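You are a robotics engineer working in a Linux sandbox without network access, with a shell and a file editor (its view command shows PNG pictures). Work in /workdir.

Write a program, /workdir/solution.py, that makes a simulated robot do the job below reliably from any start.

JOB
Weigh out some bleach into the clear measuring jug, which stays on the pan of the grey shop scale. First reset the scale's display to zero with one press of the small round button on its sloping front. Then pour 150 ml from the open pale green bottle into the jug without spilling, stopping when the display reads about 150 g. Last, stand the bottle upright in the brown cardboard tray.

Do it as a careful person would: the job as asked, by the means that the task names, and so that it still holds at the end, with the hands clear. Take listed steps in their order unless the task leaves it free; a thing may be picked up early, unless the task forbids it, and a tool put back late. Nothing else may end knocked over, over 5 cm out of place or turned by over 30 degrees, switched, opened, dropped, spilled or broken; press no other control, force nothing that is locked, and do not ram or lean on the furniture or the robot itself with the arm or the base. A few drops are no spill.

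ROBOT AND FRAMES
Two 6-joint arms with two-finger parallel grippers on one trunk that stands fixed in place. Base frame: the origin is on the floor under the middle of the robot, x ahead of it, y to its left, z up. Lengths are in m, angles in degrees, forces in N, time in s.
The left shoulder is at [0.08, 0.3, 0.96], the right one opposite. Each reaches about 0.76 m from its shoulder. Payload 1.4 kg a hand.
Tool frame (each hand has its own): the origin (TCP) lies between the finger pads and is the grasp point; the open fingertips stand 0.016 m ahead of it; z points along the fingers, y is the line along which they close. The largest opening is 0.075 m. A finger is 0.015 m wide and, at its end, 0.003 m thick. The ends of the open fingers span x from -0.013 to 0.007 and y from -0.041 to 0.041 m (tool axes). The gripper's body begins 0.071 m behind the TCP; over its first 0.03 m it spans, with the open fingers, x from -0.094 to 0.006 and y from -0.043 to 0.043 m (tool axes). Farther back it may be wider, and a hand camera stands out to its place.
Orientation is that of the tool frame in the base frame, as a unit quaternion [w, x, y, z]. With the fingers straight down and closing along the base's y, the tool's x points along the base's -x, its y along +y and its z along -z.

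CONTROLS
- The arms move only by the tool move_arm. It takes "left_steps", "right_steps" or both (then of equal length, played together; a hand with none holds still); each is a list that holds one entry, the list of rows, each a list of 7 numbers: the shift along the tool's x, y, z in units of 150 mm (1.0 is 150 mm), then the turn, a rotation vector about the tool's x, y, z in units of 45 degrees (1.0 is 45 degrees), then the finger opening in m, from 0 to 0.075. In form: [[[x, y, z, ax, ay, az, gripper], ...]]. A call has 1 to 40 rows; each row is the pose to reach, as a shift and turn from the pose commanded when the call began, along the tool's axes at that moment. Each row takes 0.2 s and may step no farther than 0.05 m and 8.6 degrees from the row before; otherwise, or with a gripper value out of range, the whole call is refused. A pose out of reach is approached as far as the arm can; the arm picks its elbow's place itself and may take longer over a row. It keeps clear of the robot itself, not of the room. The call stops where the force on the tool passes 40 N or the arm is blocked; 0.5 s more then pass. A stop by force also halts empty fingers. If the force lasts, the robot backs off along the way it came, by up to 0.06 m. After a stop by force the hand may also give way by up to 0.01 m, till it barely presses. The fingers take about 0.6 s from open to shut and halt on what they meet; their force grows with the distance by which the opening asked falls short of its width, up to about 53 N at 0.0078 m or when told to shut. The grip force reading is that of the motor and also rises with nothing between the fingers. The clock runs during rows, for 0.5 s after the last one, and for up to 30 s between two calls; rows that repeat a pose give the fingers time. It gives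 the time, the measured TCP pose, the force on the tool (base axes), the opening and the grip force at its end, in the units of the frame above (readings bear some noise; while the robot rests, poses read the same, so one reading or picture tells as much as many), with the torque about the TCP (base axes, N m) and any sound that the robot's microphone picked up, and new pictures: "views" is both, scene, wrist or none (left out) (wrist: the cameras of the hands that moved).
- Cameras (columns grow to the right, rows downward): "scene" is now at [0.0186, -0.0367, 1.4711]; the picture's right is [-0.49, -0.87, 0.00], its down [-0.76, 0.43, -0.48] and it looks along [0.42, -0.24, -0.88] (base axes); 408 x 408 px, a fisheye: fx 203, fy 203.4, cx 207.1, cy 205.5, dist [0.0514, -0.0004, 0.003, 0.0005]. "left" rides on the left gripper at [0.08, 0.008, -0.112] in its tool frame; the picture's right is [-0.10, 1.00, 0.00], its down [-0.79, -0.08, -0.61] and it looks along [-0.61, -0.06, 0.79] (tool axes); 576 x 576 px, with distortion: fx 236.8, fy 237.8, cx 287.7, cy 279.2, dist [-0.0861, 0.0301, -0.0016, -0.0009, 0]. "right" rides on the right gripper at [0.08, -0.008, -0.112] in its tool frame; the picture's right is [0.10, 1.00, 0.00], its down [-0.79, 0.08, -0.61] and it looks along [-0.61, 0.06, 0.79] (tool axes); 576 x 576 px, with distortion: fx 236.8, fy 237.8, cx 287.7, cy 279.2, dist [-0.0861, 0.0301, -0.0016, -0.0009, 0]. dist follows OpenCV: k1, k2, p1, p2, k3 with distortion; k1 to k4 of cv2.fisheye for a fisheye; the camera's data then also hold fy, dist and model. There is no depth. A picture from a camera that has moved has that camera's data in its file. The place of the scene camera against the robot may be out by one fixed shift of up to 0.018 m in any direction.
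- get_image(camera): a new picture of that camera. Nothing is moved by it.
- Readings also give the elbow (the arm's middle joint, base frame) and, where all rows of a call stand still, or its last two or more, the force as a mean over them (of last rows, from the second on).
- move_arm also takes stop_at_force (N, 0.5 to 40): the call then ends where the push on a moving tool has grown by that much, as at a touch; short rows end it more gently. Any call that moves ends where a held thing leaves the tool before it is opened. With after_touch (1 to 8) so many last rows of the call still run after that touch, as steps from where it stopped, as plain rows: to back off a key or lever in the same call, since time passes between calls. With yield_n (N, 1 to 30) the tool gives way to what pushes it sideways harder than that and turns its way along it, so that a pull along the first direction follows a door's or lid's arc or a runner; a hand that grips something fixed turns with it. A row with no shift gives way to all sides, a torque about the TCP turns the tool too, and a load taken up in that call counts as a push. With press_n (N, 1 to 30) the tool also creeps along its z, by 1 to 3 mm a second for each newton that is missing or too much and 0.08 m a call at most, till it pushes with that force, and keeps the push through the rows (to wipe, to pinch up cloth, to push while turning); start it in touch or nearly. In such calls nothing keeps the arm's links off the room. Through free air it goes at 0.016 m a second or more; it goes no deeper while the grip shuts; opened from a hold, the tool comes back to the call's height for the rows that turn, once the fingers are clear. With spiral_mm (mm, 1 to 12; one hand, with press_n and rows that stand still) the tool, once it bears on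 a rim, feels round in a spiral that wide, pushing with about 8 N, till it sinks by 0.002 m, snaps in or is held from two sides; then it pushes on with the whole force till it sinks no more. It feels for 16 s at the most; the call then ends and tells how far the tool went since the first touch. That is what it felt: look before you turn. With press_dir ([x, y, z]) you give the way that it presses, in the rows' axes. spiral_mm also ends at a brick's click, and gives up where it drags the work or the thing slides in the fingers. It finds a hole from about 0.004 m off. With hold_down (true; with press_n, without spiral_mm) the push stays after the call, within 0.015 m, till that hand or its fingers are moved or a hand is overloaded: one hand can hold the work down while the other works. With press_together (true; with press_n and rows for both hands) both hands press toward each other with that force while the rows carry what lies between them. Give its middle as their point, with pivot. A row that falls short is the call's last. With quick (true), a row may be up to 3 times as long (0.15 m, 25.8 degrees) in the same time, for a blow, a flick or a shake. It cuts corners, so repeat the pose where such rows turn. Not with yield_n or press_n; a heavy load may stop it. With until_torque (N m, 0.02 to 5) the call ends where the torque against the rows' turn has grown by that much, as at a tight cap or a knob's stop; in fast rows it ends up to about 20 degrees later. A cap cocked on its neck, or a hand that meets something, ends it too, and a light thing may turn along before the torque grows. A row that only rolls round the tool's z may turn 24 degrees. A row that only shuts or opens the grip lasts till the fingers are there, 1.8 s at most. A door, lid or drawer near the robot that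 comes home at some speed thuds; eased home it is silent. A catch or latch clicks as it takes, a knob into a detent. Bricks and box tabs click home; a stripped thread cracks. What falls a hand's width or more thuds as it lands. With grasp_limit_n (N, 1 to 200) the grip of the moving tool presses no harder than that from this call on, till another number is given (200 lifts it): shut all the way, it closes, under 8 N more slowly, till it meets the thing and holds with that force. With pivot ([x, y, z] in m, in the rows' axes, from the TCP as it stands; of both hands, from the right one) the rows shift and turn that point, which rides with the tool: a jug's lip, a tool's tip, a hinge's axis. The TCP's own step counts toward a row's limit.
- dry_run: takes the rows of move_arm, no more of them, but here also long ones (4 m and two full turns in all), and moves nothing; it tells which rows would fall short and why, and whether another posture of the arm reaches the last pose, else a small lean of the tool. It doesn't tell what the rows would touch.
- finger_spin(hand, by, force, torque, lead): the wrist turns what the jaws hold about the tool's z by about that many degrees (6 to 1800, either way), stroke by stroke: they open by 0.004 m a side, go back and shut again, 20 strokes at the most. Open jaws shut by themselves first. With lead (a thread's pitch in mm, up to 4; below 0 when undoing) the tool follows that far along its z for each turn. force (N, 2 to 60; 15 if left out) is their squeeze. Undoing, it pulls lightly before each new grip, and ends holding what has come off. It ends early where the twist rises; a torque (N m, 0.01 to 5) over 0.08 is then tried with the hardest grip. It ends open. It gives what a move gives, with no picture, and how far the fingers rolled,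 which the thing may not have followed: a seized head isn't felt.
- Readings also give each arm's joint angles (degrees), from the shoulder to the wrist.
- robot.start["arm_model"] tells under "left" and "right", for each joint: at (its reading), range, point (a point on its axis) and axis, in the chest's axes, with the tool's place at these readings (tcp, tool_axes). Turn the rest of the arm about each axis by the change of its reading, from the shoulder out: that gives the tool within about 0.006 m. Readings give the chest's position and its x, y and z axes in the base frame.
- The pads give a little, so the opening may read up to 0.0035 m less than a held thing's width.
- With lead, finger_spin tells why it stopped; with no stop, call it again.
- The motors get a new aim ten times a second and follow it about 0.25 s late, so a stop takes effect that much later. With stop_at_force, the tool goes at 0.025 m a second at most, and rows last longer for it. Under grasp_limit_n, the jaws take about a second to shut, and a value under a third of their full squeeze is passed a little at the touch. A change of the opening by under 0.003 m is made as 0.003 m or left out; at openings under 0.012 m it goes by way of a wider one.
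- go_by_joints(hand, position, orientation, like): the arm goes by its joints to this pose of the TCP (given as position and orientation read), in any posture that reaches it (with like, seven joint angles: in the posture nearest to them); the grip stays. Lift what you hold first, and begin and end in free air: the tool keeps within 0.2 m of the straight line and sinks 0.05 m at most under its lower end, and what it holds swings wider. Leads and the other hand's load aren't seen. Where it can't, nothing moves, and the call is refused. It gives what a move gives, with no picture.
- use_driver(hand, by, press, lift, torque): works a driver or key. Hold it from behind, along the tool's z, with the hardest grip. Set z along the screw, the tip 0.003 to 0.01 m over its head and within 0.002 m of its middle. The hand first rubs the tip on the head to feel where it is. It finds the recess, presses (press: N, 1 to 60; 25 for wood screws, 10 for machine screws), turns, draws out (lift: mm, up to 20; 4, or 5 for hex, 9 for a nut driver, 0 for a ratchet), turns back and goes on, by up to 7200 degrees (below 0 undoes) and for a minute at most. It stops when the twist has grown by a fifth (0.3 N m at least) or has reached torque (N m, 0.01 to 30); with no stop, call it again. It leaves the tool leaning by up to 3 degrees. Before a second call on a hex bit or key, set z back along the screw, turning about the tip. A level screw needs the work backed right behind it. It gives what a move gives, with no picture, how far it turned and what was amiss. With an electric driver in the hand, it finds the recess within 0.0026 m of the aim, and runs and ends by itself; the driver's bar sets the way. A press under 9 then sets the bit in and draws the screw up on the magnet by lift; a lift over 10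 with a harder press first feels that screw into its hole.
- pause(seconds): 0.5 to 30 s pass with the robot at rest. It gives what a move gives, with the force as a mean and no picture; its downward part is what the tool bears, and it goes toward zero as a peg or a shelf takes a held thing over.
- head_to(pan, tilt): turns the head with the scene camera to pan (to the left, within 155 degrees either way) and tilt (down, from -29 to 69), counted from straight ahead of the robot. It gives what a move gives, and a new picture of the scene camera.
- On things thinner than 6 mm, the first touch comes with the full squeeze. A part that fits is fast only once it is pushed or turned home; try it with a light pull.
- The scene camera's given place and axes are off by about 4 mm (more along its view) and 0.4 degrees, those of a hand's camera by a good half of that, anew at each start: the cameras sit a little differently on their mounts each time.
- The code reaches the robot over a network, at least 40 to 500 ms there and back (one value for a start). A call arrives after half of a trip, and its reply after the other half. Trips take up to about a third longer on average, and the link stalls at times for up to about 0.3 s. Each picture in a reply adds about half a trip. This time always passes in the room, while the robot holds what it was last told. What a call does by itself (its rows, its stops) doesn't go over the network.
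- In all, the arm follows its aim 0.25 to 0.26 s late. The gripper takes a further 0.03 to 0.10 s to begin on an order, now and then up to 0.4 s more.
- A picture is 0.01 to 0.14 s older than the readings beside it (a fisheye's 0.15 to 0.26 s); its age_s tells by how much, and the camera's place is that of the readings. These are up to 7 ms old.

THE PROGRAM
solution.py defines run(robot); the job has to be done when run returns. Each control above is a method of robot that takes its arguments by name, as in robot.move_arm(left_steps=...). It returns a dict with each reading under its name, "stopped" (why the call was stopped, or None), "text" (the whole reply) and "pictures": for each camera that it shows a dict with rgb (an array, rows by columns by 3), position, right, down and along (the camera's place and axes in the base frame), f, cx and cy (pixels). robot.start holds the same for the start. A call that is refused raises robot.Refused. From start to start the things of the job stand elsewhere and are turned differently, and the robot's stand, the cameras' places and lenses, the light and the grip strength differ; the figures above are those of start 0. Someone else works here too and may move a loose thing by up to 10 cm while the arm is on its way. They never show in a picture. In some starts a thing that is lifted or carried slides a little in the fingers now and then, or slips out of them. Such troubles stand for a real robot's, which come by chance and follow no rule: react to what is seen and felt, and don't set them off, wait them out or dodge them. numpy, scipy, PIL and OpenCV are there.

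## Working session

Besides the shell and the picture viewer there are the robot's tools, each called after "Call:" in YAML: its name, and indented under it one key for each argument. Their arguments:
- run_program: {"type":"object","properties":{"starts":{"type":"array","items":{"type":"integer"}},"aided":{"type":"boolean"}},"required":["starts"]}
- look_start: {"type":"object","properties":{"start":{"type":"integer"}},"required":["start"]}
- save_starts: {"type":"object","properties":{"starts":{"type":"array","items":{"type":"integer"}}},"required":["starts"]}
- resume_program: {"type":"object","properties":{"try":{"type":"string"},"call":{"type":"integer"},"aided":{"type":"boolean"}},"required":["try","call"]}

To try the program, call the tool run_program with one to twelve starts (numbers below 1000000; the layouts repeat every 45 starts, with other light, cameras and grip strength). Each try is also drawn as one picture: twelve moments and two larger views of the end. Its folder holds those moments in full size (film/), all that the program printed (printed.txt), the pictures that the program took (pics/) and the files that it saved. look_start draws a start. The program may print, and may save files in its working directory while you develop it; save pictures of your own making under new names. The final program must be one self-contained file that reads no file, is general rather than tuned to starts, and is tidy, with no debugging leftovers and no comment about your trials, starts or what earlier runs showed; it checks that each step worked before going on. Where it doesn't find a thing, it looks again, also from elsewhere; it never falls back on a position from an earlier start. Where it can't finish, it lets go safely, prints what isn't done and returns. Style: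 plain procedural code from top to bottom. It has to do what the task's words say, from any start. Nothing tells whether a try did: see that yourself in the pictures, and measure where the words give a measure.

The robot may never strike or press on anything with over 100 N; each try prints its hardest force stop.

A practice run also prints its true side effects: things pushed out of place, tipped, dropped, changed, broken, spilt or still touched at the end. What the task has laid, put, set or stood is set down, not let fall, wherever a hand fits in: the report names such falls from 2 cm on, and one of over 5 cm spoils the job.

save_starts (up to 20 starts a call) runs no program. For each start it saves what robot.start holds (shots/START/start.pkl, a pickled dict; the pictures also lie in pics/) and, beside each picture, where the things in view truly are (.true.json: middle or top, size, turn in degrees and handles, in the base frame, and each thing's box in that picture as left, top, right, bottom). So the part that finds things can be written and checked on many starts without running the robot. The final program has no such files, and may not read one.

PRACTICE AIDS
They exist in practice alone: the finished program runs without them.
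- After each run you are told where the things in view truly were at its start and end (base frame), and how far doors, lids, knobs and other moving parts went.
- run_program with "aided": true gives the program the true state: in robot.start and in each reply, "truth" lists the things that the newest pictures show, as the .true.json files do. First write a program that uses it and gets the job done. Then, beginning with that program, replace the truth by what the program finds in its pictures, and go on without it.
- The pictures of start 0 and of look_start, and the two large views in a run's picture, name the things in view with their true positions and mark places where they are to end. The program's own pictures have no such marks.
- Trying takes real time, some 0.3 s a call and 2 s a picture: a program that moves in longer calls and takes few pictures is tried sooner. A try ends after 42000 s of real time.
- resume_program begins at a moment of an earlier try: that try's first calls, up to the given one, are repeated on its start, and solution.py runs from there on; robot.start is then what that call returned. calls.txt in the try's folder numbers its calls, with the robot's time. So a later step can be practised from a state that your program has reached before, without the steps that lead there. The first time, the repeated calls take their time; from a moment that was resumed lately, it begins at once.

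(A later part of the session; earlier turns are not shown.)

```bash
cd /workdir; cat > dev/lib0.py <<'EOF'
import numpy as np, pickle
from scipy.spatial.transform import Rotation as Rot
np.set_printoptions(precision=4,suppress=True)
def quat_R(q): return Rot.from_quat([q[1],q[2],q[3],q[0]]).as_matrix()
def R_quat(R):
    x,y,z,w=Rot.from_matrix(R).as_quat(); return [float(w),float(x),float(y),float(z)]
def tool(az,pitch,roll=0):
    return Rot.from_euler('ZYZ',[az,90+pitch,roll],degrees=True).as_matrix()
def pose(r,h): return np.array(r[h+'_position']),quat_R(r[h+'_orientation'])
def rows_to(c,t,w,step=.04,turn=7):
    (p0,R0),(p1,R1)=c,t
    d=R0.T@(np.array(p1)-p0); v=Rot.from_matrix(R0.T@R1).as_rotvec()
    n=max(1,int(np.ceil(max(np.linalg.norm(d)/step,np.degrees(np.linalg.norm(v))/turn))))
    return [[*map(float,d*k/n/.15),*map(float,np.degrees(v)*k/n/45),w] for k in range(1,n+1)]
def truth(r):
    return {t['name']:t for t in r.get('truth',[])}
LOG=[]
def keep(r,tag):
    LOG.append((tag,r)); pickle.dump(LOG,open('log.pkl','wb'))
def show(r,h,c):
    p,R=pose(r,h)
    print(h,'t',r['time'],'err mm',(p-c[0])*1000,'deg',np.degrees(Rot.from_matrix(R@c[1].T).as_rotvec()),'q',r[h+'_joint angles'],'F',r[h+'_wrist_force'],'w',r[h+'_width'],r[h+'_grasp_force'],r['stopped'])
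EOF
cat dev/lib0.py > solution.py; cat >> solution.py <<'EOF'
def run(robot):
    r=robot.start
    print(r.get('truth'))
    C={h:pose(r,h) for h in ('left','right')}
    def go(h,p,R,w=.075,views='wrist',**k):
        r=robot.move_arm(**{h+'_steps':[rows_to(C[h],(p,R),w)]},views=views,**k)
        C[h]=(np.array(p),R); show(r,h,C[h]); keep(r,h); return r
    def jo(h,p,R):
        r=robot.go_by_joints(hand=h,position=list(map(float,p)),orientation=R_quat(R))
        C[h]=(np.array(p),R); show(r,h,C[h]); print(r['text']); return r
    r=robot.head_to(pan=0,tilt=45); keep(r,'head'); print(r['text'])
    jo('left',[.36,.3,.95],tool(0,70))
    jo('right',[.36,-.3,.95],tool(0,70))
    b=np.array([.679,.227,.94])
    r=go('left',[.45,.27,1.0],tool(-8,40)); print(r['text'])
    go('left',[.5,.26,.98],tool(-8,30))
    go('left',[.55,.245,.96],tool(-8,25))
    go('left',[.6,.238,.95],tool(-8,25))
    go('right',[.38,-.17,1.0],tool(20,70))
    go('right',[.43,-.13,.96],tool(15,60))
    go('right',[.46,-.12,.93],tool(15,60))
    go('right',[.43,-.2,1.1],tool(15,60))
    go('right',[.55,-.25,1.2],tool(25,35))
    go('right',[.65,-.18,1.22],tool(25,30))
    r=robot.head_to(pan=0,tilt=30); keep(r,'head')
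    r=robot.get_image(camera='right'); print(r['text'])
EOF
```

```text
(no output)
```

Call:
run_program:
  starts: [2]
  aided: true

```text
start 2: the program ran to its end; ended at 17 s after 15 calls; force stops 0; side effects: none; picture: runs/005_start2/film.png
truly, at the start (base frame, m): shop scale tare button middle [0.496, -0.11, 0.884], slid to -0.0 (shut 0.0, open 0.002); yellow-stickered bleach bottle middle [0.679, 0.227, 0.92], turned 48.0 degrees; measuring jug middle [0.625, -0.05, 0.997], turned 0.0 degrees; tray top [0.673, -0.37, 0.824], turned -159.0 degrees; bleach tray middle [0.673, -0.37, 0.85], turned -159.0 degrees; shop scale middle [0.64, -0.05, 1.03], turned -90.0 degrees
truly, at the end (base frame, m): yellow-stickered bleach bottle middle [0.679, 0.227, 0.92], turned 48.0 degrees; measuring jug middle [0.625, -0.05, 0.997], turned 0.0 degrees; tray top [0.673, -0.37, 0.824], turned -159.0 degrees; shop scale middle [0.64, -0.05, 1.03], turned -90.0 degrees; bleach tray middle [0.673, -0.37, 0.85], turned -159.0 degrees
truly, parts that move: shop scale tare button slides from 0 (shut) to 2 (open) mm: -0 at the start, -0 to -0 on the way, -0 at the end
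ght_joint angles: [0.0, -2.0, 0.0, 113.0, 49.1, 89.9, -0.3]
right_elbow: [0.0709, -0.3, 1.2239]
chest position: [-0.0, 0.0001, 0.9599]
chest axes: [[1.0, 0.0, 0.0], [0.0, 1.0, 0.0], [0.0, 0.0, 1.0]]
head pan, tilt: [0.0, 44.9]
left t 4.9 err mm [ 0.1  2.5 -1.2] deg [-0.1111  0.626   0.4658] q [2.8, -7.0, 0.0, 118.4, 19.4, 86.3, -2.9] F [2.9, -0.4, 2.1] w 0.075 0.1 None
time: 4.9
left_position: [0.4501, 0.2725, 0.9988]
left_orientation: [0.417, 0.059, 0.907, -0.029]
left_wrist_force: [2.9, -0.4, 2.1]
left_moment: [0.03, 0.09, 0.06]
left_width: 0.075
left_grasp_force: 0.1
left_joint angles: [2.8, -7.0, 0.0, 118.4, 19.4, 86.3, -2.9]
left_elbow: [0.048, 0.3011, 1.222]
right_position: [0.3615, -0.2999, 0.9514]
right_orientation: [0.174, -0.003, 0.985, 0.001]
right_wrist_force: [1.6, -0.6, 1.2]
right_moment: [-0.01, 0.0, 0.04]
right_width: 0.075
right_grasp_force: 0.1
right_joint angles: [0.0, -2.0, 0.0, 113.0, 49.1, 89.9, -0.3]
right_elbow: [0.0709, -0.3, 1.2239]
left joints allow a turn about the tool's z of: [120.0, -120.0]
chest position: [0.0001, 0.0001, 0.9599]
chest axes: [[1.0, 0.0, 0.0], [0.0, 1.0, 0.0], [0.0, 0.0, 1.0]]
head pan, tilt: [0.0, 44.9]
left t 5.9 err mm [-1.   2.3  4.5] deg [ 0.2005 -0.2872  0.0515] q [3.8, -1.0, 0.0, 123.7, -3.0, 86.5, -2.2] F [-1.8, 1.3, 1.9] w 0.075 0.0 None
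left t 6.9 err mm [-4.2  2.2  0.2] deg [ 0.3296  0.3693 -0.374 ] q [5.4, 10.3, 0.0, 121.1, -15.9, 87.4, -1.5] F [-5.5, 1.6, -0.8] w 0.075 0.1 None
left t 7.9 err mm [-1.2  1.5  4.2] deg [ 0.2542 -0.7089 -0.3733] q [5.8, 21.3, 0.0, 109.0, -15.9, 87.7, -1.3] F [-5.3, 0.5, 0.3] w 0.075 0.1 None
right t 9.3 err mm [ 0.  -0.1  0.5] deg [ 0.3744 -0.1588 -0.0663] q [22.1, 6.8, 0.0, 92.7, 60.2, 90.5, 2.1] F [-5.9, -3.3, -3.2] w 0.075 0.0 None
right t 10.3 err mm [ 0.5 -0.7  5.1] deg [ 0.3378 -0.2728  0.3204] q [25.6, 11.7, 0.0, 97.5, 40.8, 94.9, 9.0] F [1.7, -0.3, 2.0] w 0.075 0.2 None
right t 11.3 err mm [-4.2 -0.2  1.3] deg [0.0676 0.3099 0.1421] q [25.4, 19.3, 0.0, 95.2, 36.2, 94.9, 9.0] F [-7.3, -3.1, -1.0] w 0.075 0.0 None
right t 12.9 err mm [-1.3  2.7 -4.4] deg [-0.1553  0.5336 -0.0331] q [15.7, 12.2, 0.0, 66.1, 72.3, 90.3, 0.6] F [-1.5, 1.1, -5.0] w 0.075 0.0 None
right t 14.5 err mm [-5.3  1.5  0.4] deg [-0.0895 -0.2477 -0.4735] q [0.9, 32.8, 0.0, 20.6, 73.7, 70.9, -14.3] F [-4.6, 1.1, -4.4] w 0.075 0.0 None
right t 15.3 err mm [-105.1  -68.5  -19.7] deg [-2.1837  4.2926 -0.4813] q [0.9, 32.9, 0.0, 20.6, 73.7, 70.9, -14.2] F [-2.0, 0.7, -2.6] w 0.075 0.0 None
taken
```

```bash
cd /workdir; ls runs/005_start2 runs/005_start2/pics runs/005_start2/film; cat runs/005_start2/calls.txt | cut -c1-200; head -c 1500 runs/005_start2/printed.txt; grep -n "err mm" runs/005_start2/printed.txt | head -2; python3 -c "
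import pickle
L=pickle.load(open('runs/005_start2/log.pkl','rb'))
print(L[-2][1]['text']); print(L[-2][1].keys())"
```

```text
runs/005_start2:
calls.txt
film
film.png
log.pkl
pics
printed.txt
solution.py

runs/005_start2/film:
00_0s.png
01_0s.png
02_1s.png
03_1s.png
04_7s.png
05_7s.png
06_13s.png
07_13s.png
08_17s.png
09_17s.png
10_17s.png
11_17s.png

runs/005_start2/pics:
000_left.json
000_left.png
000_right.json
000_right.png
000_scene.json
000_scene.png
001_scene.json
001_scene.png
004_left.json
004_left.png
005_left.json
005_left.png
006_left.json
006_left.png
008_left.json
008_left.png
009_right.json
009_right.png
010_right.json
010_right.png
011_right.json
011_right.png
012_right.json
012_right.png
014_right.json
014_right.png
015_right.json
015_right.png
016_scene.json
016_scene.png
017_right.json
017_right.png
1 1.2 s head_to
2 2.3 s go_by_joints
3 3.4 s go_by_joints
4 4.9 s move_arm
5 5.9 s move_arm
6 6.9 s move_arm
7 7.9 s move_arm
8 9.3 s move_arm
9 10.3 s move_arm
10 11.3 s move_arm
11 12.9 s move_arm
12 14.5 s move_arm
13 15.3 s move_arm
14 16.6 s head_to
15 16.6 s get_image
[{'name': 'shop scale tare button', 'centre': [0.496, -0.11, 0.884], 'handles': [[0.496, -0.11, 0.886]], 'moves': 'slides', 'axis': [0.51, 0.0, -0.86], 'now': -0.0, 'shut_open': [0.0, 0.002]}, {'name': 'yellow-stickered bleach bottle', 'centre': [0.679, 0.227, 0.92], 'size': [0.07, 0.07, 0.201], 'yaw': 48.0, 'tilt': 0, 'foot_top_z': [0.82, 1.021]}, {'name': 'measuring jug', 'centre': [0.625, -0.05, 0.997], 'size': [0.173, 0.12, 0.145], 'yaw': 0.0, 'tilt': 0, 'foot_top_z': [0.925, 1.07], 'handles': [[0.705, -0.05, 1.005]]}, {'name': 'tray', 'top': [0.673, -0.37, 0.824], 'size': [0.292, 0.192], 'yaw': -159.0}, {'name': 'bleach tray', 'centre': [0.673, -0.37, 0.85], 'size': [0.3, 0.2, 0.06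], 'yaw': -159.0, 'tilt': 0, 'foot_top_z': [0.82, 0.88]}, {'name': 'shop scale', 'centre': [0.64, -0.05, 1.03], 'size': [0.32, 0.36, 0.42], 'yaw': -90.0, 'tilt': 0, 'foot_top_z': [0.82, 1.24]}]
time: 1.2
left_position: [0.3989, 0.3009, 0.8846]
left_orientation: [0.004, 0.0, 1.0, -0.004]
left_wrist_force: [0.8, 0.8, 1.0]
left_moment: [0.02, -0.03, 0.0]
left_width: 0.075
left_grasp_force: 0.0
left_joint angles: [-0.3, 26.7, 0.0, 93.3, 59.5, 89.5, -0.3]
left_elbow: [0.1989, 0.3011, 1.1958]
right_position: [0.3972, -0.2995, 0.8841]
right_orientation: [0.0, -0.002, 1.0, 0.003]
right_wrist_force: [0.0, -0.1, 0.2]
right_moment: [0.02, -0.03, 0.03]
right_width: 0.075
right_grasp_force: 0.0
right_joint angles: [-0.1, 26.8, 0.0, 93.3, 59.8, 89.6, -0.3]
right_elbow: [0.199, -0.2998, 1.1959]
chest position22:left t 2.3 err mm [-0.1  0.3 -0.8] deg [0.     0.4157 0.    ] q [-0.1, -2.0, 0.0, 113.4, 49.0, 89.9, -0.1] F [3.5, 0.4, 1.8] w 0.075 0.0 None
43:right t 3.4 err mm [1.6 0.3 1.4] deg [ 0.0531 -0.0359  0.3584] q [0.0, -2.0, 0.0, 113.0, 49.1, 89.9, -0.3] F [3.7, -0.5, 1.9] w 0.075 0.1 None
time: 15.3
left_position: [0.599, 0.2397, 0.9537]
left_orientation: [0.54, 0.063, 0.839, -0.038]
left_wrist_force: [-4.9, 1.4, 0.2]
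left_moment: [0.03, -0.08, -0.02]
left_width: 0.075
left_grasp_force: 0.1
left_joint angles: [5.8, 21.4, 0.0, 108.9, -15.8, 87.7, -1.3]
left_elbow: [0.1761, 0.288, 1.2059]
right_position: [0.5449, -0.2485, 1.2003]
right_orientation: [0.453, -0.189, 0.866, 0.097]
right_wrist_force: [-2.0, 0.7, -2.6]
right_moment: [-0.02, 0.02, -0.06]
right_width: 0.075
right_grasp_force: 0.0
right_joint angles: [0.9, 32.9, 0.0, 20.6, 73.7, 70.9, -14.2]
right_elbow: [0.2229, -0.2979, 1.1819]
right hand out of reach, approached as far as the arm can: row 1 (row 1: the arm can't take that pose from this posture; short by 0.032 m and 1.0 degrees)
right joints allow a turn about the tool's z of: [130.0, -100.0]
chest position: [0.0001, 0.0001, 0.9599]
chest axes: [[1.0, 0.0, 0.0], [0.0, 1.0, 0.0], [0.0, 0.0, 1.0]]
head pan, tilt: [0.0, 44.9]
dict_keys(['stopped', 'text', 'time', 'left_position', 'left_orientation', 'left_wrist_force', 'left_moment', 'left_width', 'left_grasp_force', 'left_joint angles', 'left_elbow', 'right_position', 'right_orientation', 'right_wrist_force', 'right_moment', 'right_width', 'right_grasp_force', 'right_joint angles', 'right_elbow', 'right hand out of reach, approached as far as the arm can', "right joints allow a turn about the tool's z of", 'chest position', 'chest axes', 'head pan, tilt', 'truth', 'pictures'])
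```

View /workdir/runs/005_start2/film.png

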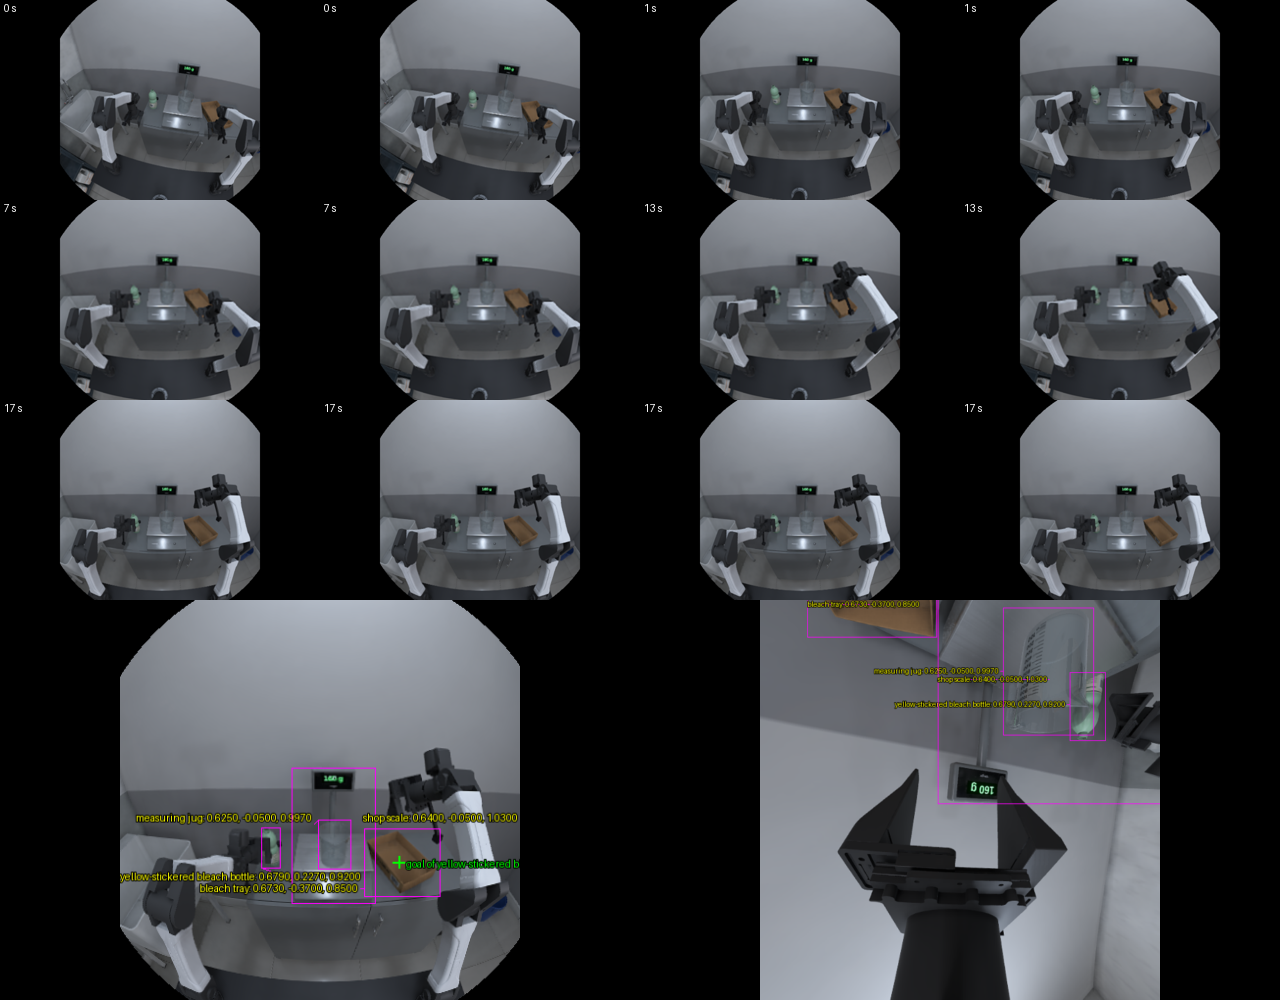

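```bash
cd /workdir; cat > dev/mont.py <<'EOF'
import sys,cv2,numpy as np
# usage: mont.py out cols scale files...  (wrist pictures are turned upright)
out,cols,sc=sys.argv[1],int(sys.argv[2]),float(sys.argv[3]); ims=[]
for f in sys.argv[4:]:
    im=cv2.imread(f)
    if f.endswith(('left.png','right.png')): im=im[::-1,::-1].copy()
    s=int(576*sc); im=cv2.resize(im,(s,s),interpolation=cv2.INTER_CUBIC if s>im.shape[0] else cv2.INTER_AREA)
    cv2.putText(im,f.split('/')[-1][:-4]+' '+(f.split('/')[1] if f.count('/')>1 else ''),(3,14),0,.45,(0,255,255),1); ims.append(im)
while len(ims)%cols: ims.append(ims[0]*0)
cv2.imwrite(out,np.vstack([np.hstack(ims[i:i+cols]) for i in range(0,len(ims),cols)]))
EOF
P=runs/005_start2/pics; python3 dev/mont.py tmp/a.png 3 1 $P/005_left.png $P/006_left.png $P/008_left.png $P/009_right.png $P/011_right.png $P/014_right.png
```

```text
(no output)
```

View /workdir/tmp/a.png

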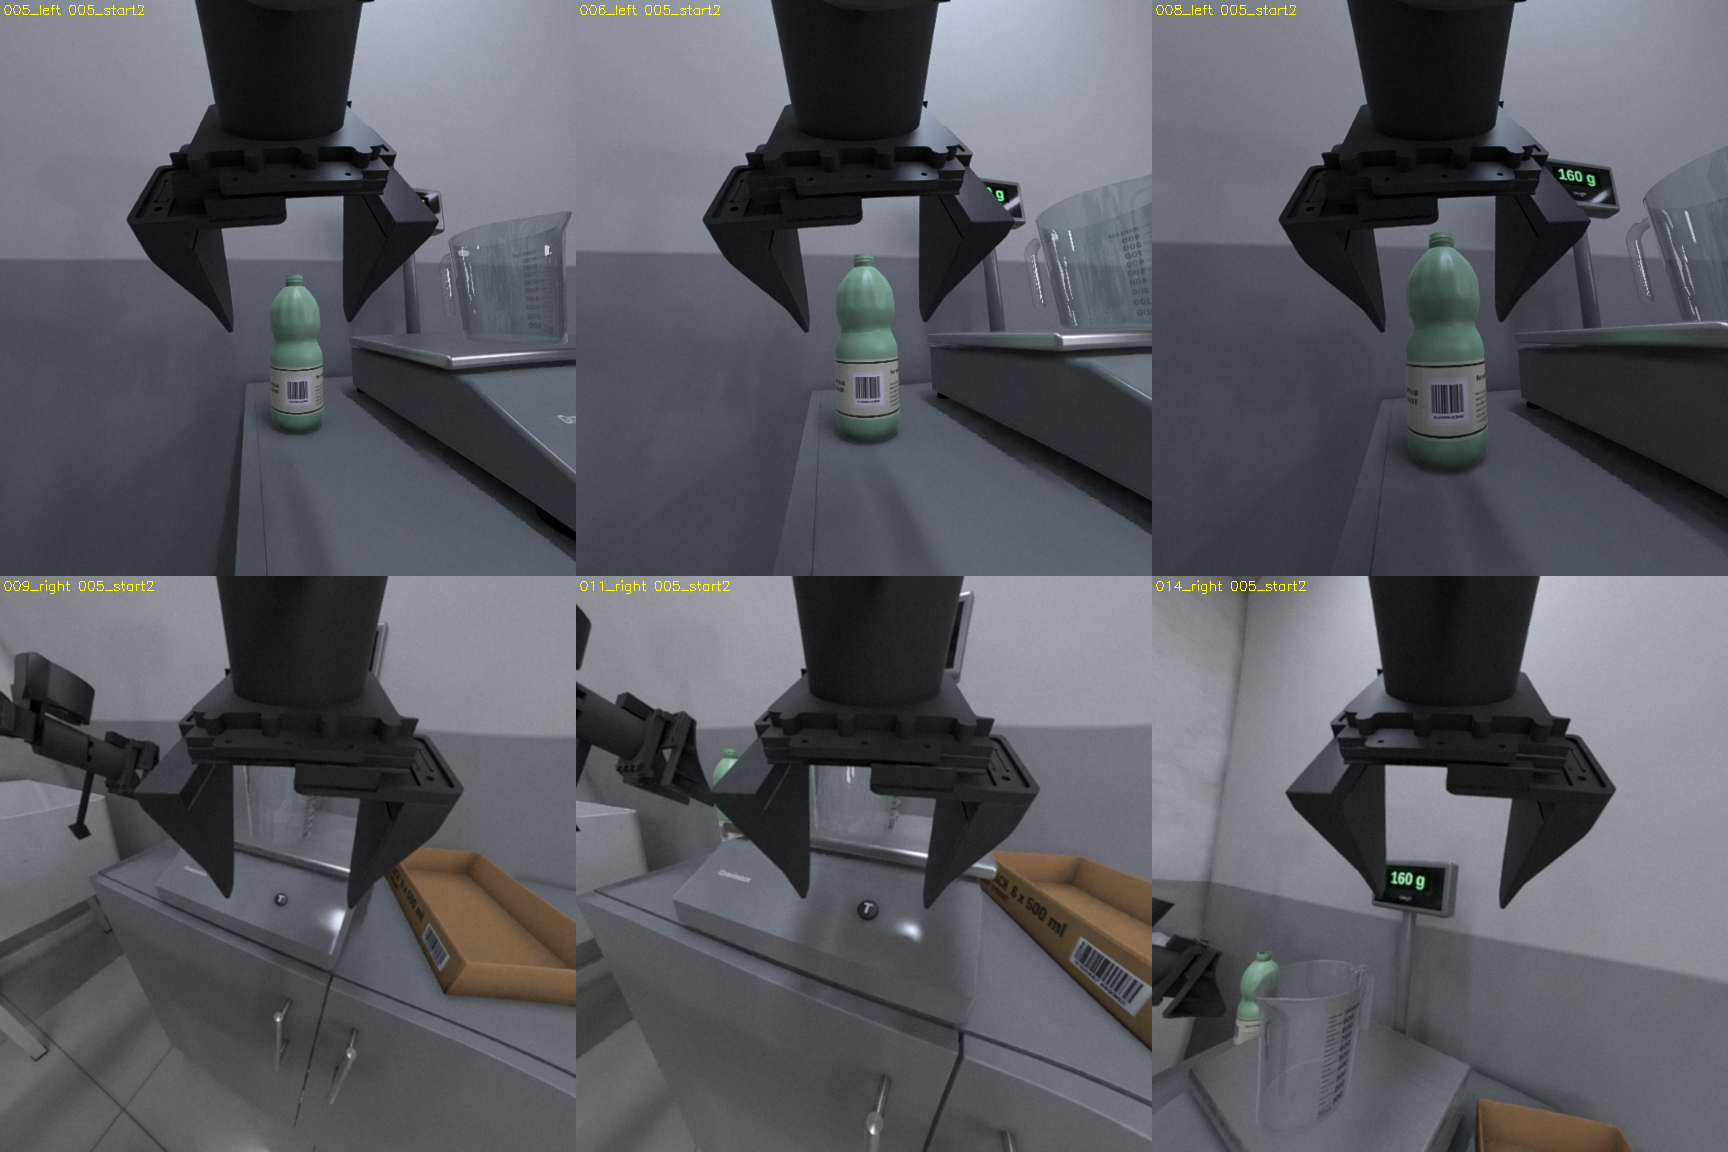

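```bash
cd /workdir; cat > dev/cam.py <<'EOF'
import numpy as np, cv2, json
np.set_printoptions(precision=4,suppress=True,linewidth=170)
def load(path):
    d=json.load(open(path[:-4]+'.json')); d={k:(np.array(v) if isinstance(v,list) else v) for k,v in d.items()}
    d['rgb']=cv2.imread(path)[:,:,::-1].copy(); return d
def axes(p): return np.array([p['right'],p['down'],p['along']],float)
def project(p,X):
    c=(np.asarray(X,float)-p['position'])@axes(p).T; k=p['dist']
    if p['model']=='fisheye':
        r=np.maximum(np.hypot(c[...,0],c[...,1]),1e-9); t=np.arctan2(r,c[...,2])
        s=t*(1+k[0]*t**2+k[1]*t**4+k[2]*t**6+k[3]*t**8)/r; x,y=c[...,0]*s,c[...,1]*s
    else:
        a,b=c[...,0]/c[...,2],c[...,1]/c[...,2]; r2=a*a+b*b; s=1+k[0]*r2+k[1]*r2**2+k[4]*r2**3
        x=a*s+2*k[2]*a*b+k[3]*(r2+2*a*a); y=b*s+k[2]*(r2+2*b*b)+2*k[3]*a*b
    return np.stack([p['cx']+p['f']*x,p['cy']+p['fy']*y],-1)
def rays(p,uv):
    uv=np.asarray(uv,float); K=np.array([[p['f'],0,p['cx']],[0,p['fy'],p['cy']],[0,0,1]])
    f=cv2.fisheye.undistortPoints if p['model']=='fisheye' else cv2.undistortPoints
    n=f(uv.reshape(-1,1,2),K,np.array(p['dist'],float)).reshape(-1,2)
    d=np.c_[n,np.ones(len(n))]@axes(p); d/=np.linalg.norm(d,axis=1)[:,None]
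    return d.reshape(uv.shape[:-1]+(3,))
def warp(p,X):
    uv=project(p,X).astype(np.float32); return cv2.remap(p['rgb'],uv[...,0],uv[...,1],cv2.INTER_CUBIC)
EOF
cat > tmp/t1.py <<'EOF'
import sys; sys.path.insert(0,'dev')
from cam import *
P='runs/005_start2/pics/'
outs=[]
for f in ['005_left','008_left','001_scene']:
    p=load(P+f+'.png'); b=np.array([.679,.227,0])
    d=b-p['position']; d[2]=0; d/=np.linalg.norm(d); s=np.array([d[1],-d[0],0])
    u,z=np.meshgrid(np.arange(-.07,.07,.0004),np.arange(1.06,.79,-.0004))
    im=warp(p,b+u[...,None]*s+z[...,None]*[0,0,1]); im=np.clip(im*1.7,0,255).astype(np.uint8)
    for zz in np.arange(.82,1.04,.02): 
        y=int((1.06-zz)/.0004); cv2.line(im,(0,y),(40,y),(255,255,0)); cv2.putText(im,'%.2f'%zz,(0,y-2),0,.4,(255,255,0))
    for uu in np.arange(-.04,.041,.01):
        x=int((uu+.07)/.0004); cv2.line(im,(x,0),(x,20),(255,255,0))
    outs.append(im)
cv2.imwrite('tmp/a.png',np.hstack(outs)[:,:,::-1])
for f,uv in [('009_right',(575-281,575-(899-576))),('011_right',(575-(867-576),575-(909-576)))]:
    p=load(P+f+'.png'); print(project(p,[.496,-.11,.886]),uv,p['position'])
EOF
python3 tmp/t1.py
```

```text
[293.7805 254.1528] (294, 252) [ 0.2755 -0.2159  1.0777]
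[284.1203 240.6674] (284, 242) [ 0.3377 -0.1599  0.9893]
```

View /workdir/tmp/a.png

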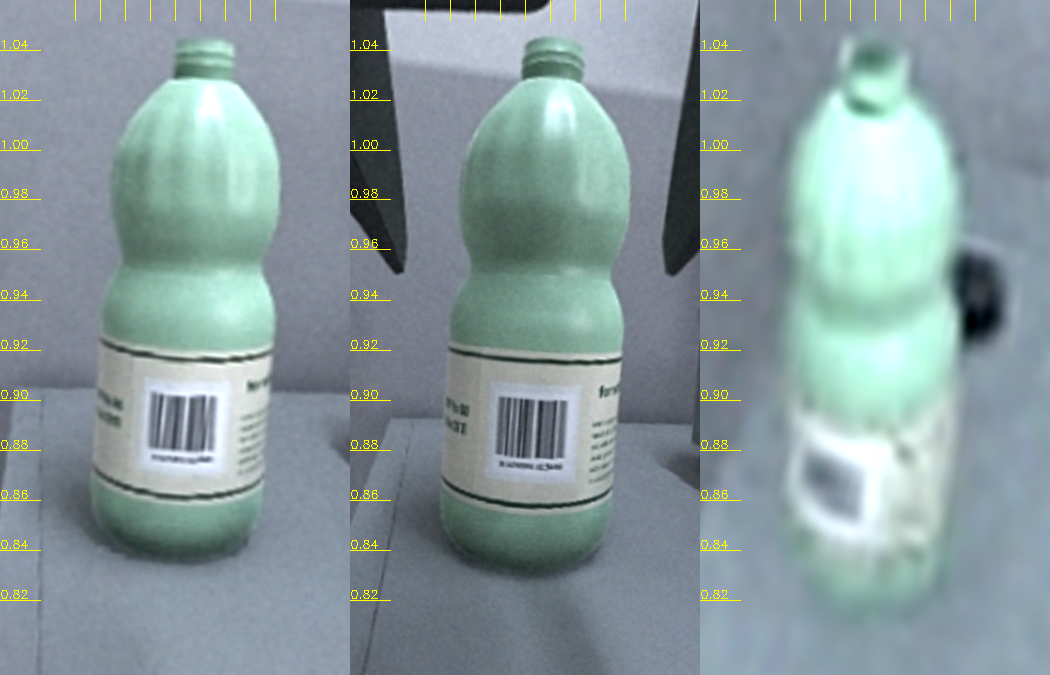

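```bash
cd /workdir; cat > tmp/t2.py <<'EOF'
import sys; sys.path.insert(0,'dev')
from cam import *
def chroma(rgb):
    f=cv2.GaussianBlur(rgb.astype(np.float32),(0,0),.8)
    L=np.log(f+6); lit=f.mean(2)>40
    a=L[...,1]-.5*(L[...,0]+L[...,2]); b=L[...,0]-L[...,2]
    return a-np.median(a[lit]), b-np.median(b[lit])
outs=[]
for f in ['runs/005_start2/pics/008_left.png','runs/005_start2/pics/014_right.png','shots/4/pics/000_scene.png']:
    p=load(f); a,b=chroma(p['rgb'])
    im=np.clip(np.dstack([a*600+40]*3),0,255).astype(np.uint8)
    outs.append(cv2.resize(im[::-1,::-1] if 'scene' not in f else im,(576,576)))
cv2.imwrite('tmp/a.png',np.hstack(outs))
# scene camera errors from the display's digits and the bottle
for s in range(0,48,2):
    p=load(f'shots/{s}/pics/000_scene.png'); T={t['name']:t for t in json.load(open(f'shots/{s}/pics/000_scene.true.json'))['things']}
    a,b=chroma(p['rgb']); sc=np.array(T['shop scale']['centre']); bo=np.array(T['yellow-stickered bleach bottle']['centre'])
    uv=project(p,sc+[.14,0,.17]); yy,xx=np.mgrid[:408,:408]
    g=p['rgb'].astype(float); g=np.clip(g[...,1]-.5*(g[...,0]+g[...,2])-20,0,None)*(np.hypot(xx-uv[0],yy-uv[1])<25)
    c=np.array([(g*xx).sum(),(g*yy).sum()])/g.sum(); d=rays(p,c); X=p['position']+d*(sc[0]+.14-p['position'][0])/d[0]
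    uv=project(p,bo+[0,0,.04]); m=(a>.09)&(np.hypot(xx-uv[0],yy-uv[1])<25)
    c=np.array([xx[m].mean(),yy[m].mean()]); d=rays(p,c); Y=p['position']+d*(.96-p['position'][2])/d[2]
    print(s,'digits',(X-sc)[1:]*1000//1,'bottle',(Y-bo)[:2]*1000//1,m.sum(),'a %.2f'%np.median(a[m]),p['position'],p['f'])
EOF
python3 tmp/t2.py
```

```text
0 digits [  0. 177.] bottle [-7. -5.] 467 a 0.17 [ 0.0186 -0.0367  1.4711] 203.0
2 digits [ 10. 177.] bottle [-9.  1.] 439 a 0.17 [0.0503 0.0202 1.5013] 203.0
4 digits [  7. 168.] bottle [-25.  -2.] 586 a 0.17 [ 0.0577 -0.0266  1.5221] 203.0
6 digits [  0. 172.] bottle [-18.  -6.] 556 a 0.17 [ 0.0349 -0.0048  1.4776] 203.0
8 digits [ -7. 178.] bottle [-3. -8.] 492 a 0.17 [ 0.023  -0.0279  1.4712] 203.0
10 digits [  0. 176.] bottle [-6. -7.] 472 a 0.17 [ 0.0442 -0.0505  1.5118] 203.0
12 digits [ -4. 176.] bottle [-18.  -2.] 565 a 0.17 [0.0611 0.0148 1.5255] 203.0
14 digits [ 15. 178.] bottle [-15.   2.] 565 a 0.17 [ 0.0552 -0.0304  1.5176] 203.0
16 digits [ -2. 175.] bottle [-23. -12.] 462 a 0.17 [ 0.048  -0.0272  1.5005] 203.0
18 digits [  4. 176.] bottle [-16.  -1.] 495 a 0.17 [ 0.0298 -0.0003  1.4725] 203.0
20 digits [-14. 181.] bottle [nan nan] 0 a nan [0.0576 0.0237 1.5196] 203.0
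22 digits [  4. 180.] bottle [-4.  3.] 488 a 0.17 [ 0.0369 -0.0301  1.4859] 203.0
24 digits [  6. 179.] bottle [-8.  2.] 531 a 0.17 [ 0.0562 -0.0362  1.5268] 203.0
26 digits [ -9. 181.] bottle [ -9. -15.] 446 a 0.17 [0.0424 0.0096 1.4869] 203.0
28 digits [-11. 176.] bottle [-12. -15.] 535 a 0.17 [0.0428 0.0161 1.4885] 203.0
30 digits [  2. 171.] bottle [-22.  -1.] 555 a 0.17 [ 0.0634 -0.0038  1.531 ] 203.0
32 digits [  9. 179.] bottle [-12.   3.] 436 a 0.17 [ 0.0198 -0.0325  1.4703] 203.0
34 digits [-14. 174.] bottle [ -5. -39.] 99 a 0.14 [0.03   0.023  1.4759] 203.0
36 digits [ 19. 171.] bottle [-21.  12.] 536 a 0.17 [0.0284 0.0036 1.4713] 203.0
38 digits [  2. 178.] bottle [0. 0.] 560 a 0.17 [ 0.0238 -0.019   1.4695] 203.0
40 digits [ 11. 171.] bottle [-17.   8.] 534 a 0.17 [ 0.0472 -0.0152  1.4945] 203.0
42 digits [  4. 168.] bottle [-17.   0.] 489 a 0.16 [0.0288 0.0171 1.4733] 203.0
44 digits [  1. 182.] bottle [-10. -10.] 555 a 0.17 [ 0.0223 -0.0244  1.4696] 203.0
46 digits [  8. 174.] bottle [-8.  1.] 587 a 0.17 [0.0194 0.0169 1.4656] 203.0/workdir/tmp/t2.py:22: RuntimeWarning: Mean of empty slice.
  c=np.array([xx[m].mean(),yy[m].mean()]); d=rays(p,c); Y=p['position']+d*(.96-p['position'][2])/d[2]
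numpy/_core/_methods.py:144: RuntimeWarning: invalid value encountered in scalar divide
  ret = ret.dtype.type(ret / rcount)
numpy/_core/fromnumeric.py:3860: RuntimeWarning: Mean of empty slice.
  return _methods._mean(a, axis=axis, dtype=dtype,
numpy/_core/_methods.py:144: RuntimeWarning: invalid value encountered in divide
  ret = ret.dtype.type(ret / rcount)
```

View /workdir/tmp/a.png

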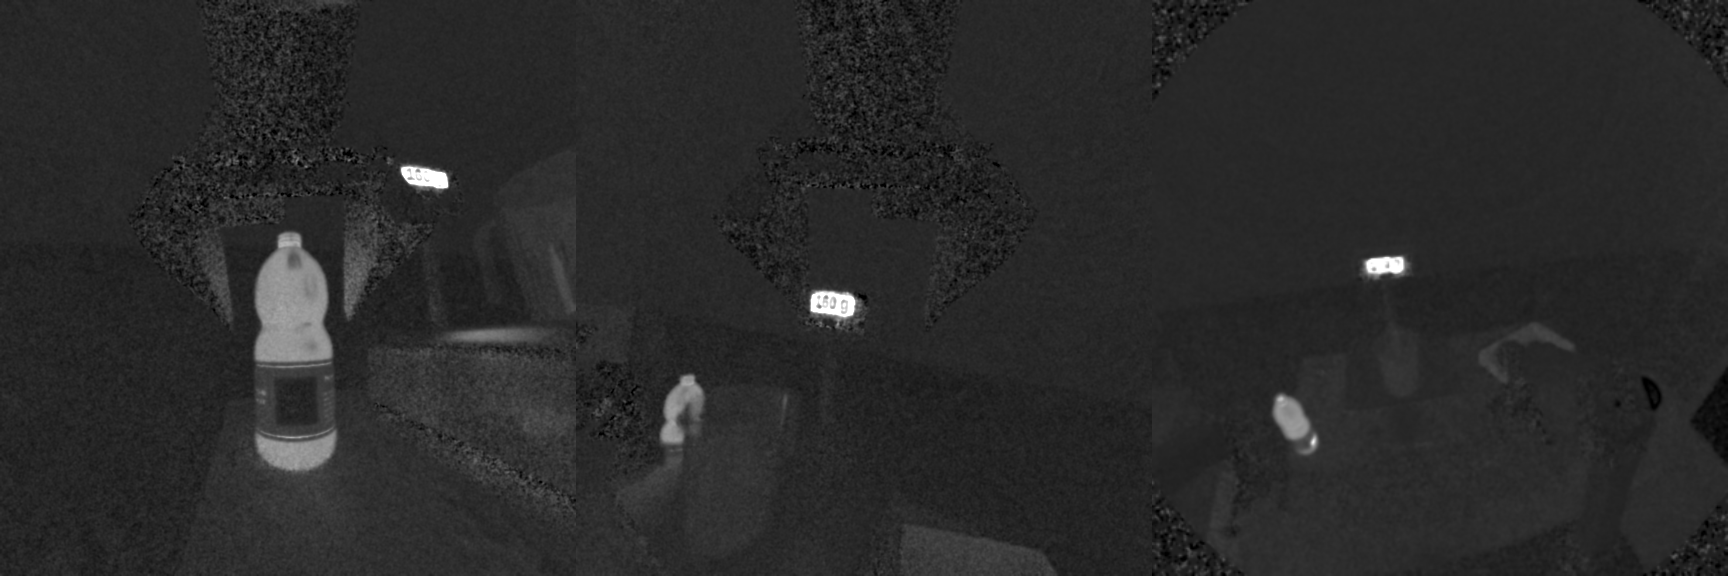

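```bash
cd /workdir; cat > tmp/t3.py <<'EOF'
import sys; sys.path.insert(0,'dev')
from cam import *
from scipy.spatial.transform import Rotation as Rot
from scipy.ndimage import map_coordinates
def green(rgb):
    f=cv2.GaussianBlur(rgb.astype(np.float32),(0,0),.6)
    med=np.median((f/(f.mean(2,keepdims=True)+1e-3))[f.mean(2)>40],axis=0); f=f/med
    return (f[...,1]-.5*(f[...,0]+f[...,2])), f.mean(2)
for f in ['006_left','008_left']:
    p=load('runs/005_start2/pics/'+f+'.png'); g,I=green(p['rgb'])
    b=np.array([.679,.227,0]); d=b-p['position']; d[2]=0; D=np.linalg.norm(d); d/=D; s=np.array([d[1],-d[0],0])
    us=np.arange(-.06,.06,.0002); zs=np.arange(.82,1.06,.0005); u,z=np.meshgrid(us,zs)
    uv=project(p,b+u[...,None]*s+z[...,None]*[0,0,1]); G=map_coordinates(g/(I+10),[uv[...,1],uv[...,0]],order=1)
    L=[];R=[];Z=[]
    for i,zz in enumerate(zs):
        k=np.where(G[i]>.085)[0]
        if len(k)>30: L.append(us[k[0]]);R.append(us[k[-1]]);Z.append(zz)
    L,R,Z=map(np.array,(L,R,Z)); print(f,'D',D,'camz',p['position'][2],'z',Z.min(),Z.max(),'lean',np.degrees(np.polyfit(Z[Z>.93],(L+R)[Z>.93]/2,1)[0]))
    print(' '.join('%.0f:%.1f'%((z-Z.max()+.2025)*1000,(r-l)*500*D/np.hypot(D,(r-l)/2)) for z,l,r in list(zip(Z,L,R))[::-5] if z>.92 or z<.862))
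EOF
python3 tmp/t3.py
```

```text
006_left D 0.2699381410619848 camz 0.9369 z 0.837999999999998 1.0469999999999748 lean 3.2239720665571254
202:4.5 200:10.6 198:11.7 195:12.0 193:12.0 190:12.0 188:12.1 185:12.9 183:15.5 180:18.0 178:20.0 175:22.0 173:24.2 170:25.8 168:27.3 165:28.4 163:29.6 160:30.6 158:31.4 155:32.0 153:32.5 150:32.8 148:32.8 145:33.0 143:33.3 140:33.4 138:33.3 135:33.2 133:33.1 130:32.9 128:32.4 125:31.6 123:30.8 120:29.9 118:28.9 115:28.0 113:27.7 110:28.0 108:29.0 105:30.1 103:31.1 100:32.1 98:33.0 95:33.6 93:34.0 90:33.9 88:34.2 85:34.0 83:32.7 80:24.5 77:9.7 16:33.5 14:33.1 11:32.4 9:31.6 6:30.5 4:28.0 1:25.7 -1:22.2 -4:16.4 -6:4.1
008_left D 0.21612852657620193 camz 0.9287 z 0.8319999999999986 1.044999999999975 lean 1.6271838066586282
202:3.0 200:9.9 198:11.1 195:11.6 193:11.9 190:11.8 188:11.8 185:12.0 183:13.8 180:16.3 178:18.8 175:20.8 173:22.9 170:24.9 168:26.6 165:28.0 163:29.0 160:30.0 158:30.9 155:31.6 153:32.1 150:32.7 148:32.9 145:33.2 143:33.3 140:42.0 138:33.6 135:42.3 133:42.2 130:42.3 128:41.6 125:41.7 123:40.8 120:40.4 118:40.6 115:40.2 113:28.2 110:27.8 108:28.1 105:29.1 103:30.2 100:31.3 98:32.2 95:33.0 93:33.5 90:33.9 88:34.4 85:34.1 83:34.0 80:31.9 19:32.0 17:33.8 14:33.4 12:33.3 9:32.5 7:32.0 4:30.5 2:29.5 -1:26.8 -3:24.8 -6:20.5 -8:15.0
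```

```bash
cd /workdir
cat > dev/base.py <<'EOF'
import cv2
import numpy as np
from scipy.ndimage import map_coordinates
from scipy.optimize import least_squares
from scipy.spatial.transform import Rotation

UP = np.array([0.0, 0.0, 1.0])
OPEN = 0.075

# Height above the foot and radius of the bottle's outline.
BOTTLE_H = np.array([0, 4, 10, 18, 80, 88, 95, 100, 105, 111, 117, 123, 130, 140, 150,
                     158, 165, 172, 178, 184, 186, 201]) / 1000
BOTTLE_R = np.array([27, 30.5, 33, 34.5, 34.8, 34.6, 33.6, 31.9, 29.7, 28, 29.2, 31.4, 33.1, 33.7, 32.9,
                     31.2, 28.3, 24, 19, 13, 12, 11.8]) / 1000
WAIST, MOUTH = 0.111, 0.201

def unit(v):
    return v / np.linalg.norm(v, axis=-1, keepdims=True)


def across(axis):
    """Two unit vectors square to the axis and to each other."""
    first = unit(np.cross(axis, np.eye(3)[np.argmin(np.abs(axis))]))
    return first, np.cross(axis, first)


def turn(axis, degrees):
    return Rotation.from_rotvec(unit(np.asarray(axis, float)) * np.radians(degrees)).as_matrix()


def tool_axes(azimuth, pitch, roll=0.0):
    """Tool axes for fingers that point to the azimuth and by pitch below the level."""
    return Rotation.from_euler("ZYZ", [azimuth, 90 + pitch, roll], degrees=True).as_matrix()


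def pose_of(reply, hand):
    w, x, y, z = reply[hand + "_orientation"]
    return np.array(reply[hand + "_position"], float), Rotation.from_quat([x, y, z, w]).as_matrix()


def camera_axes(pic):
    return np.array([pic["right"], pic["down"], pic["along"]], float)


def project(pic, points):
    x, y, z = np.moveaxis((np.asarray(points, float) - pic["position"]) @ camera_axes(pic).T, -1, 0)
    k = pic["dist"]
    if pic["model"] == "fisheye":
        r = np.maximum(np.hypot(x, y), 1e-9)
        t = np.arctan2(r, z)
        gain = t * np.polyval([k[3], k[2], k[1], k[0], 1], t * t) / r
        u, v = x * gain, y * gain
    else:
        a, b = x / np.maximum(z, 1e-3), y / np.maximum(z, 1e-3)
        r2 = a * a + b * b
        gain = np.polyval([k[4], k[1], k[0], 1], r2)
        u = a * gain + 2 * k[2] * a * b + k[3] * (r2 + 2 * a * a)
        v = b * gain + k[2] * (r2 + 2 * b * b) + 2 * k[3] * a * b
    return np.stack([pic["cx"] + pic["f"] * u, pic["cy"] + pic["fy"] * v], -1)


def rays(pic, pixels):
    pixels = np.asarray(pixels, float)
    matrix = np.array([[pic["f"], 0, pic["cx"]], [0, pic["fy"], pic["cy"]], [0, 0, 1]])
    undistort = cv2.fisheye.undistortPoints if pic["model"] == "fisheye" else cv2.undistortPoints
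    flat = undistort(pixels.reshape(-1, 1, 2), matrix, np.array(pic["dist"], float)).reshape(-1, 2)
    return unit(np.c_[flat, np.ones(len(flat))] @ camera_axes(pic)).reshape(pixels.shape[:-1] + (3,))


def sample(image, pixels):
    return map_coordinates(image, [pixels[..., 1], pixels[..., 0]], order=1, mode="nearest")


def balanced(pic, blur=0.6):
    """The picture with the colour cast taken out, so that the room is grey."""
    rgb = cv2.GaussianBlur(pic["rgb"].astype(np.float32), (0, 0), blur)
    lit = rgb[::4, ::4][rgb[::4, ::4].mean(2) > 35]
    return rgb / np.median(lit / lit.mean(1, keepdims=True), axis=0)


def greenness(pic, blur=0.6):
    rgb = balanced(pic, blur)
    return (rgb[..., 1] - 0.5 * (rgb[..., 0] + rgb[..., 2])) / (rgb.mean(2) + 20)


def silhouette(eye, foot, axis, heights, radii, slopes):
    """Points and outward normals where a turned shape's sides are seen edge on."""
    offset = eye - foot
    level = offset @ axis
    toward = offset - level * axis
    distance = np.linalg.norm(toward)
    toward /= distance
    cosine = np.clip((radii - slopes * (heights - level)) / distance, -1, 1)[:, None]
    side = np.sqrt(1 - cosine ** 2) * np.cross(axis, toward)
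    outward = np.vstack([cosine * toward + side, cosine * toward - side])
    heights, radii, slopes = (np.tile(v, 2)[:, None] for v in (heights, radii, slopes))
    return foot + heights * axis + radii * outward, unit(outward - slopes * axis)


def bottle_outline(eye, foot, axis):
    """The outline of the bottle's green parts: above the label, the mouth and the foot."""
    heights = np.r_[0.007, 0.011, 0.015, np.arange(0.085, 0.182, 0.004), 0.191, 0.196]
    radii = np.interp(heights, BOTTLE_H, BOTTLE_R)
    slopes = (np.interp(heights + 0.002, BOTTLE_H, BOTTLE_R) - np.interp(heights - 0.002, BOTTLE_H, BOTTLE_R)) / 0.004
    points, normals = silhouette(eye, foot, axis, heights, radii, slopes)
    level = (eye - foot) @ axis
    toward = unit(eye - foot - level * axis)
    angles = np.linspace(-0.7, 0.7, 5)[:, None]
    for height, radius, sign in ((MOUTH, 0.0112, 1), (0.001, 0.0285, -1)):
        near = 1 if sign * (level - height) < 0 else -1
        ring = foot + height * axis + radius * (near * np.cos(angles) * toward + np.sin(angles) * np.cross(axis, toward))
        sight = unit(ring - eye)
        points = np.vstack([points, ring])
        normals = np.vstack([normals, sign * unit(axis - (sight @ axis)[:, None] * sight)])
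    return points, normals


def grid(*spans):
    return np.stack(np.meshgrid(*spans, indexing="ij"), -1).reshape(-1, len(spans))


def fit_bottle(pic, foot, axis, search=0.04, lean=6.0):
    """Fit the bottle's outline near a guess; gives foot, axis and the share of the outline that was seen."""
    green = np.clip(greenness(pic), 0, 0.14)
    eye = np.asarray(pic["position"], float)
    middle = foot + WAIST * axis
    sight = unit(middle - eye)
    pixel = np.linalg.norm(middle - eye) / pic["f"]
    if search:
        points, normals = bottle_outline(eye, foot, axis)
        step = max(0.005, search / 12)
        span = np.arange(-search, search + 1e-6, step)
        shifts = (grid(span[::2], span, span) @ np.array([sight, *across(sight)]))[:, None]
        soft = cv2.GaussianBlur(green, (0, 0), 0.4 * step / pixel)
        score = (sample(soft, project(pic, points - step * normals + shifts))
                 - sample(soft, project(pic, points + step * normals + shifts))).mean(1)
        middle = middle + shifts[np.argmax(score), 0]
    sideways = np.array(across(axis))

    def placed(x):
        tipped = unit(axis + x[3:] @ sideways)
        return middle + x[:3] - WAIST * tipped, tipped

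    x = np.zeros(5)
    for reach in (0.012, 0.008, 0.005, 0.003):
        points, normals = bottle_outline(eye, *placed(x))
        pixels = project(pic, points)
        outward = unit(project(pic, points + 0.001 * normals) - pixels)
        offsets = np.linspace(-1, 1, 33) * max(reach / pixel, 2.0)
        lines = pixels[:, None] + offsets[:, None] * outward[:, None]
        drop = sample(green, lines - 1.5 * outward[:, None]) - sample(green, lines + 1.5 * outward[:, None])
        best = np.argmax(drop * (1 - 0.25 * np.linspace(-1, 1, 33) ** 2), axis=1)
        weight = np.clip(drop - 0.7 * drop.max(1, keepdims=True), 0, None)
        weight *= np.abs(offsets - offsets[best, None]) < 2.5
        edges = pixels + ((weight @ offsets) / (weight.sum(1) + 1e-9))[:, None] * outward
        seen = (drop.max(1) > 0.045) & np.all((edges > 2) & (edges < green.shape[0] - 3), axis=1)

        def misfit(x):
            gaps = ((project(pic, bottle_outline(eye, *placed(x))[0]) - edges) * outward).sum(1)
            return np.r_[gaps * seen, np.degrees(x[3:]) / lean, x[:3] / 0.05]

        fit = least_squares(misfit, x, loss="soft_l1", f_scale=0.5, x_scale=[0.01, 0.01, 0.01, 0.1, 0.1], max_nfev=12)
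        x = fit.x
    return *placed(x), float(np.mean(seen & (np.abs(fit.fun[:-5]) < 1.2)))
EOF
cat > tmp/t4.py <<'EOF'
import sys,time; sys.path.insert(0,'dev')
from base import *
from cam import load
np.set_printoptions(precision=4,suppress=True)
for f in ['001_scene','004_left','005_left','006_left','008_left','014_right']:
    p=load('runs/005_start2/pics/'+f+'.png'); t=time.time()
    foot,ax,q=fit_bottle(p,np.array([.679,.227,.82]),UP,search=.06)
    print(f,(foot+WAIST*ax-[.679,.227,.82+WAIST])*1000//.1/10,np.degrees(ax[:2]).round(1),round(q,2),round(time.time()-t,2))
EOF
python3 tmp/t4.py
```

```text
001_scene [-61.8 -22.   70.3] [-8.5 -3. ] 0.91 0.22
004_left [  0.6 -10.5  24.4] [-5.8 -1.9] 0.97 0.16
005_left [ 2.  -7.2 24.2] [-4.2 -2.7] 0.93 0.17
006_left [ 3.  -7.5 26.2] [-0.2 -3.7] 0.91 0.15
008_left [ 2.2 -6.7 22.1] [-0.3 -3.8] 0.87 0.15
014_right [-1.9 -7.3  9.7] [-2.4 -6.7] 0.77 0.15
```

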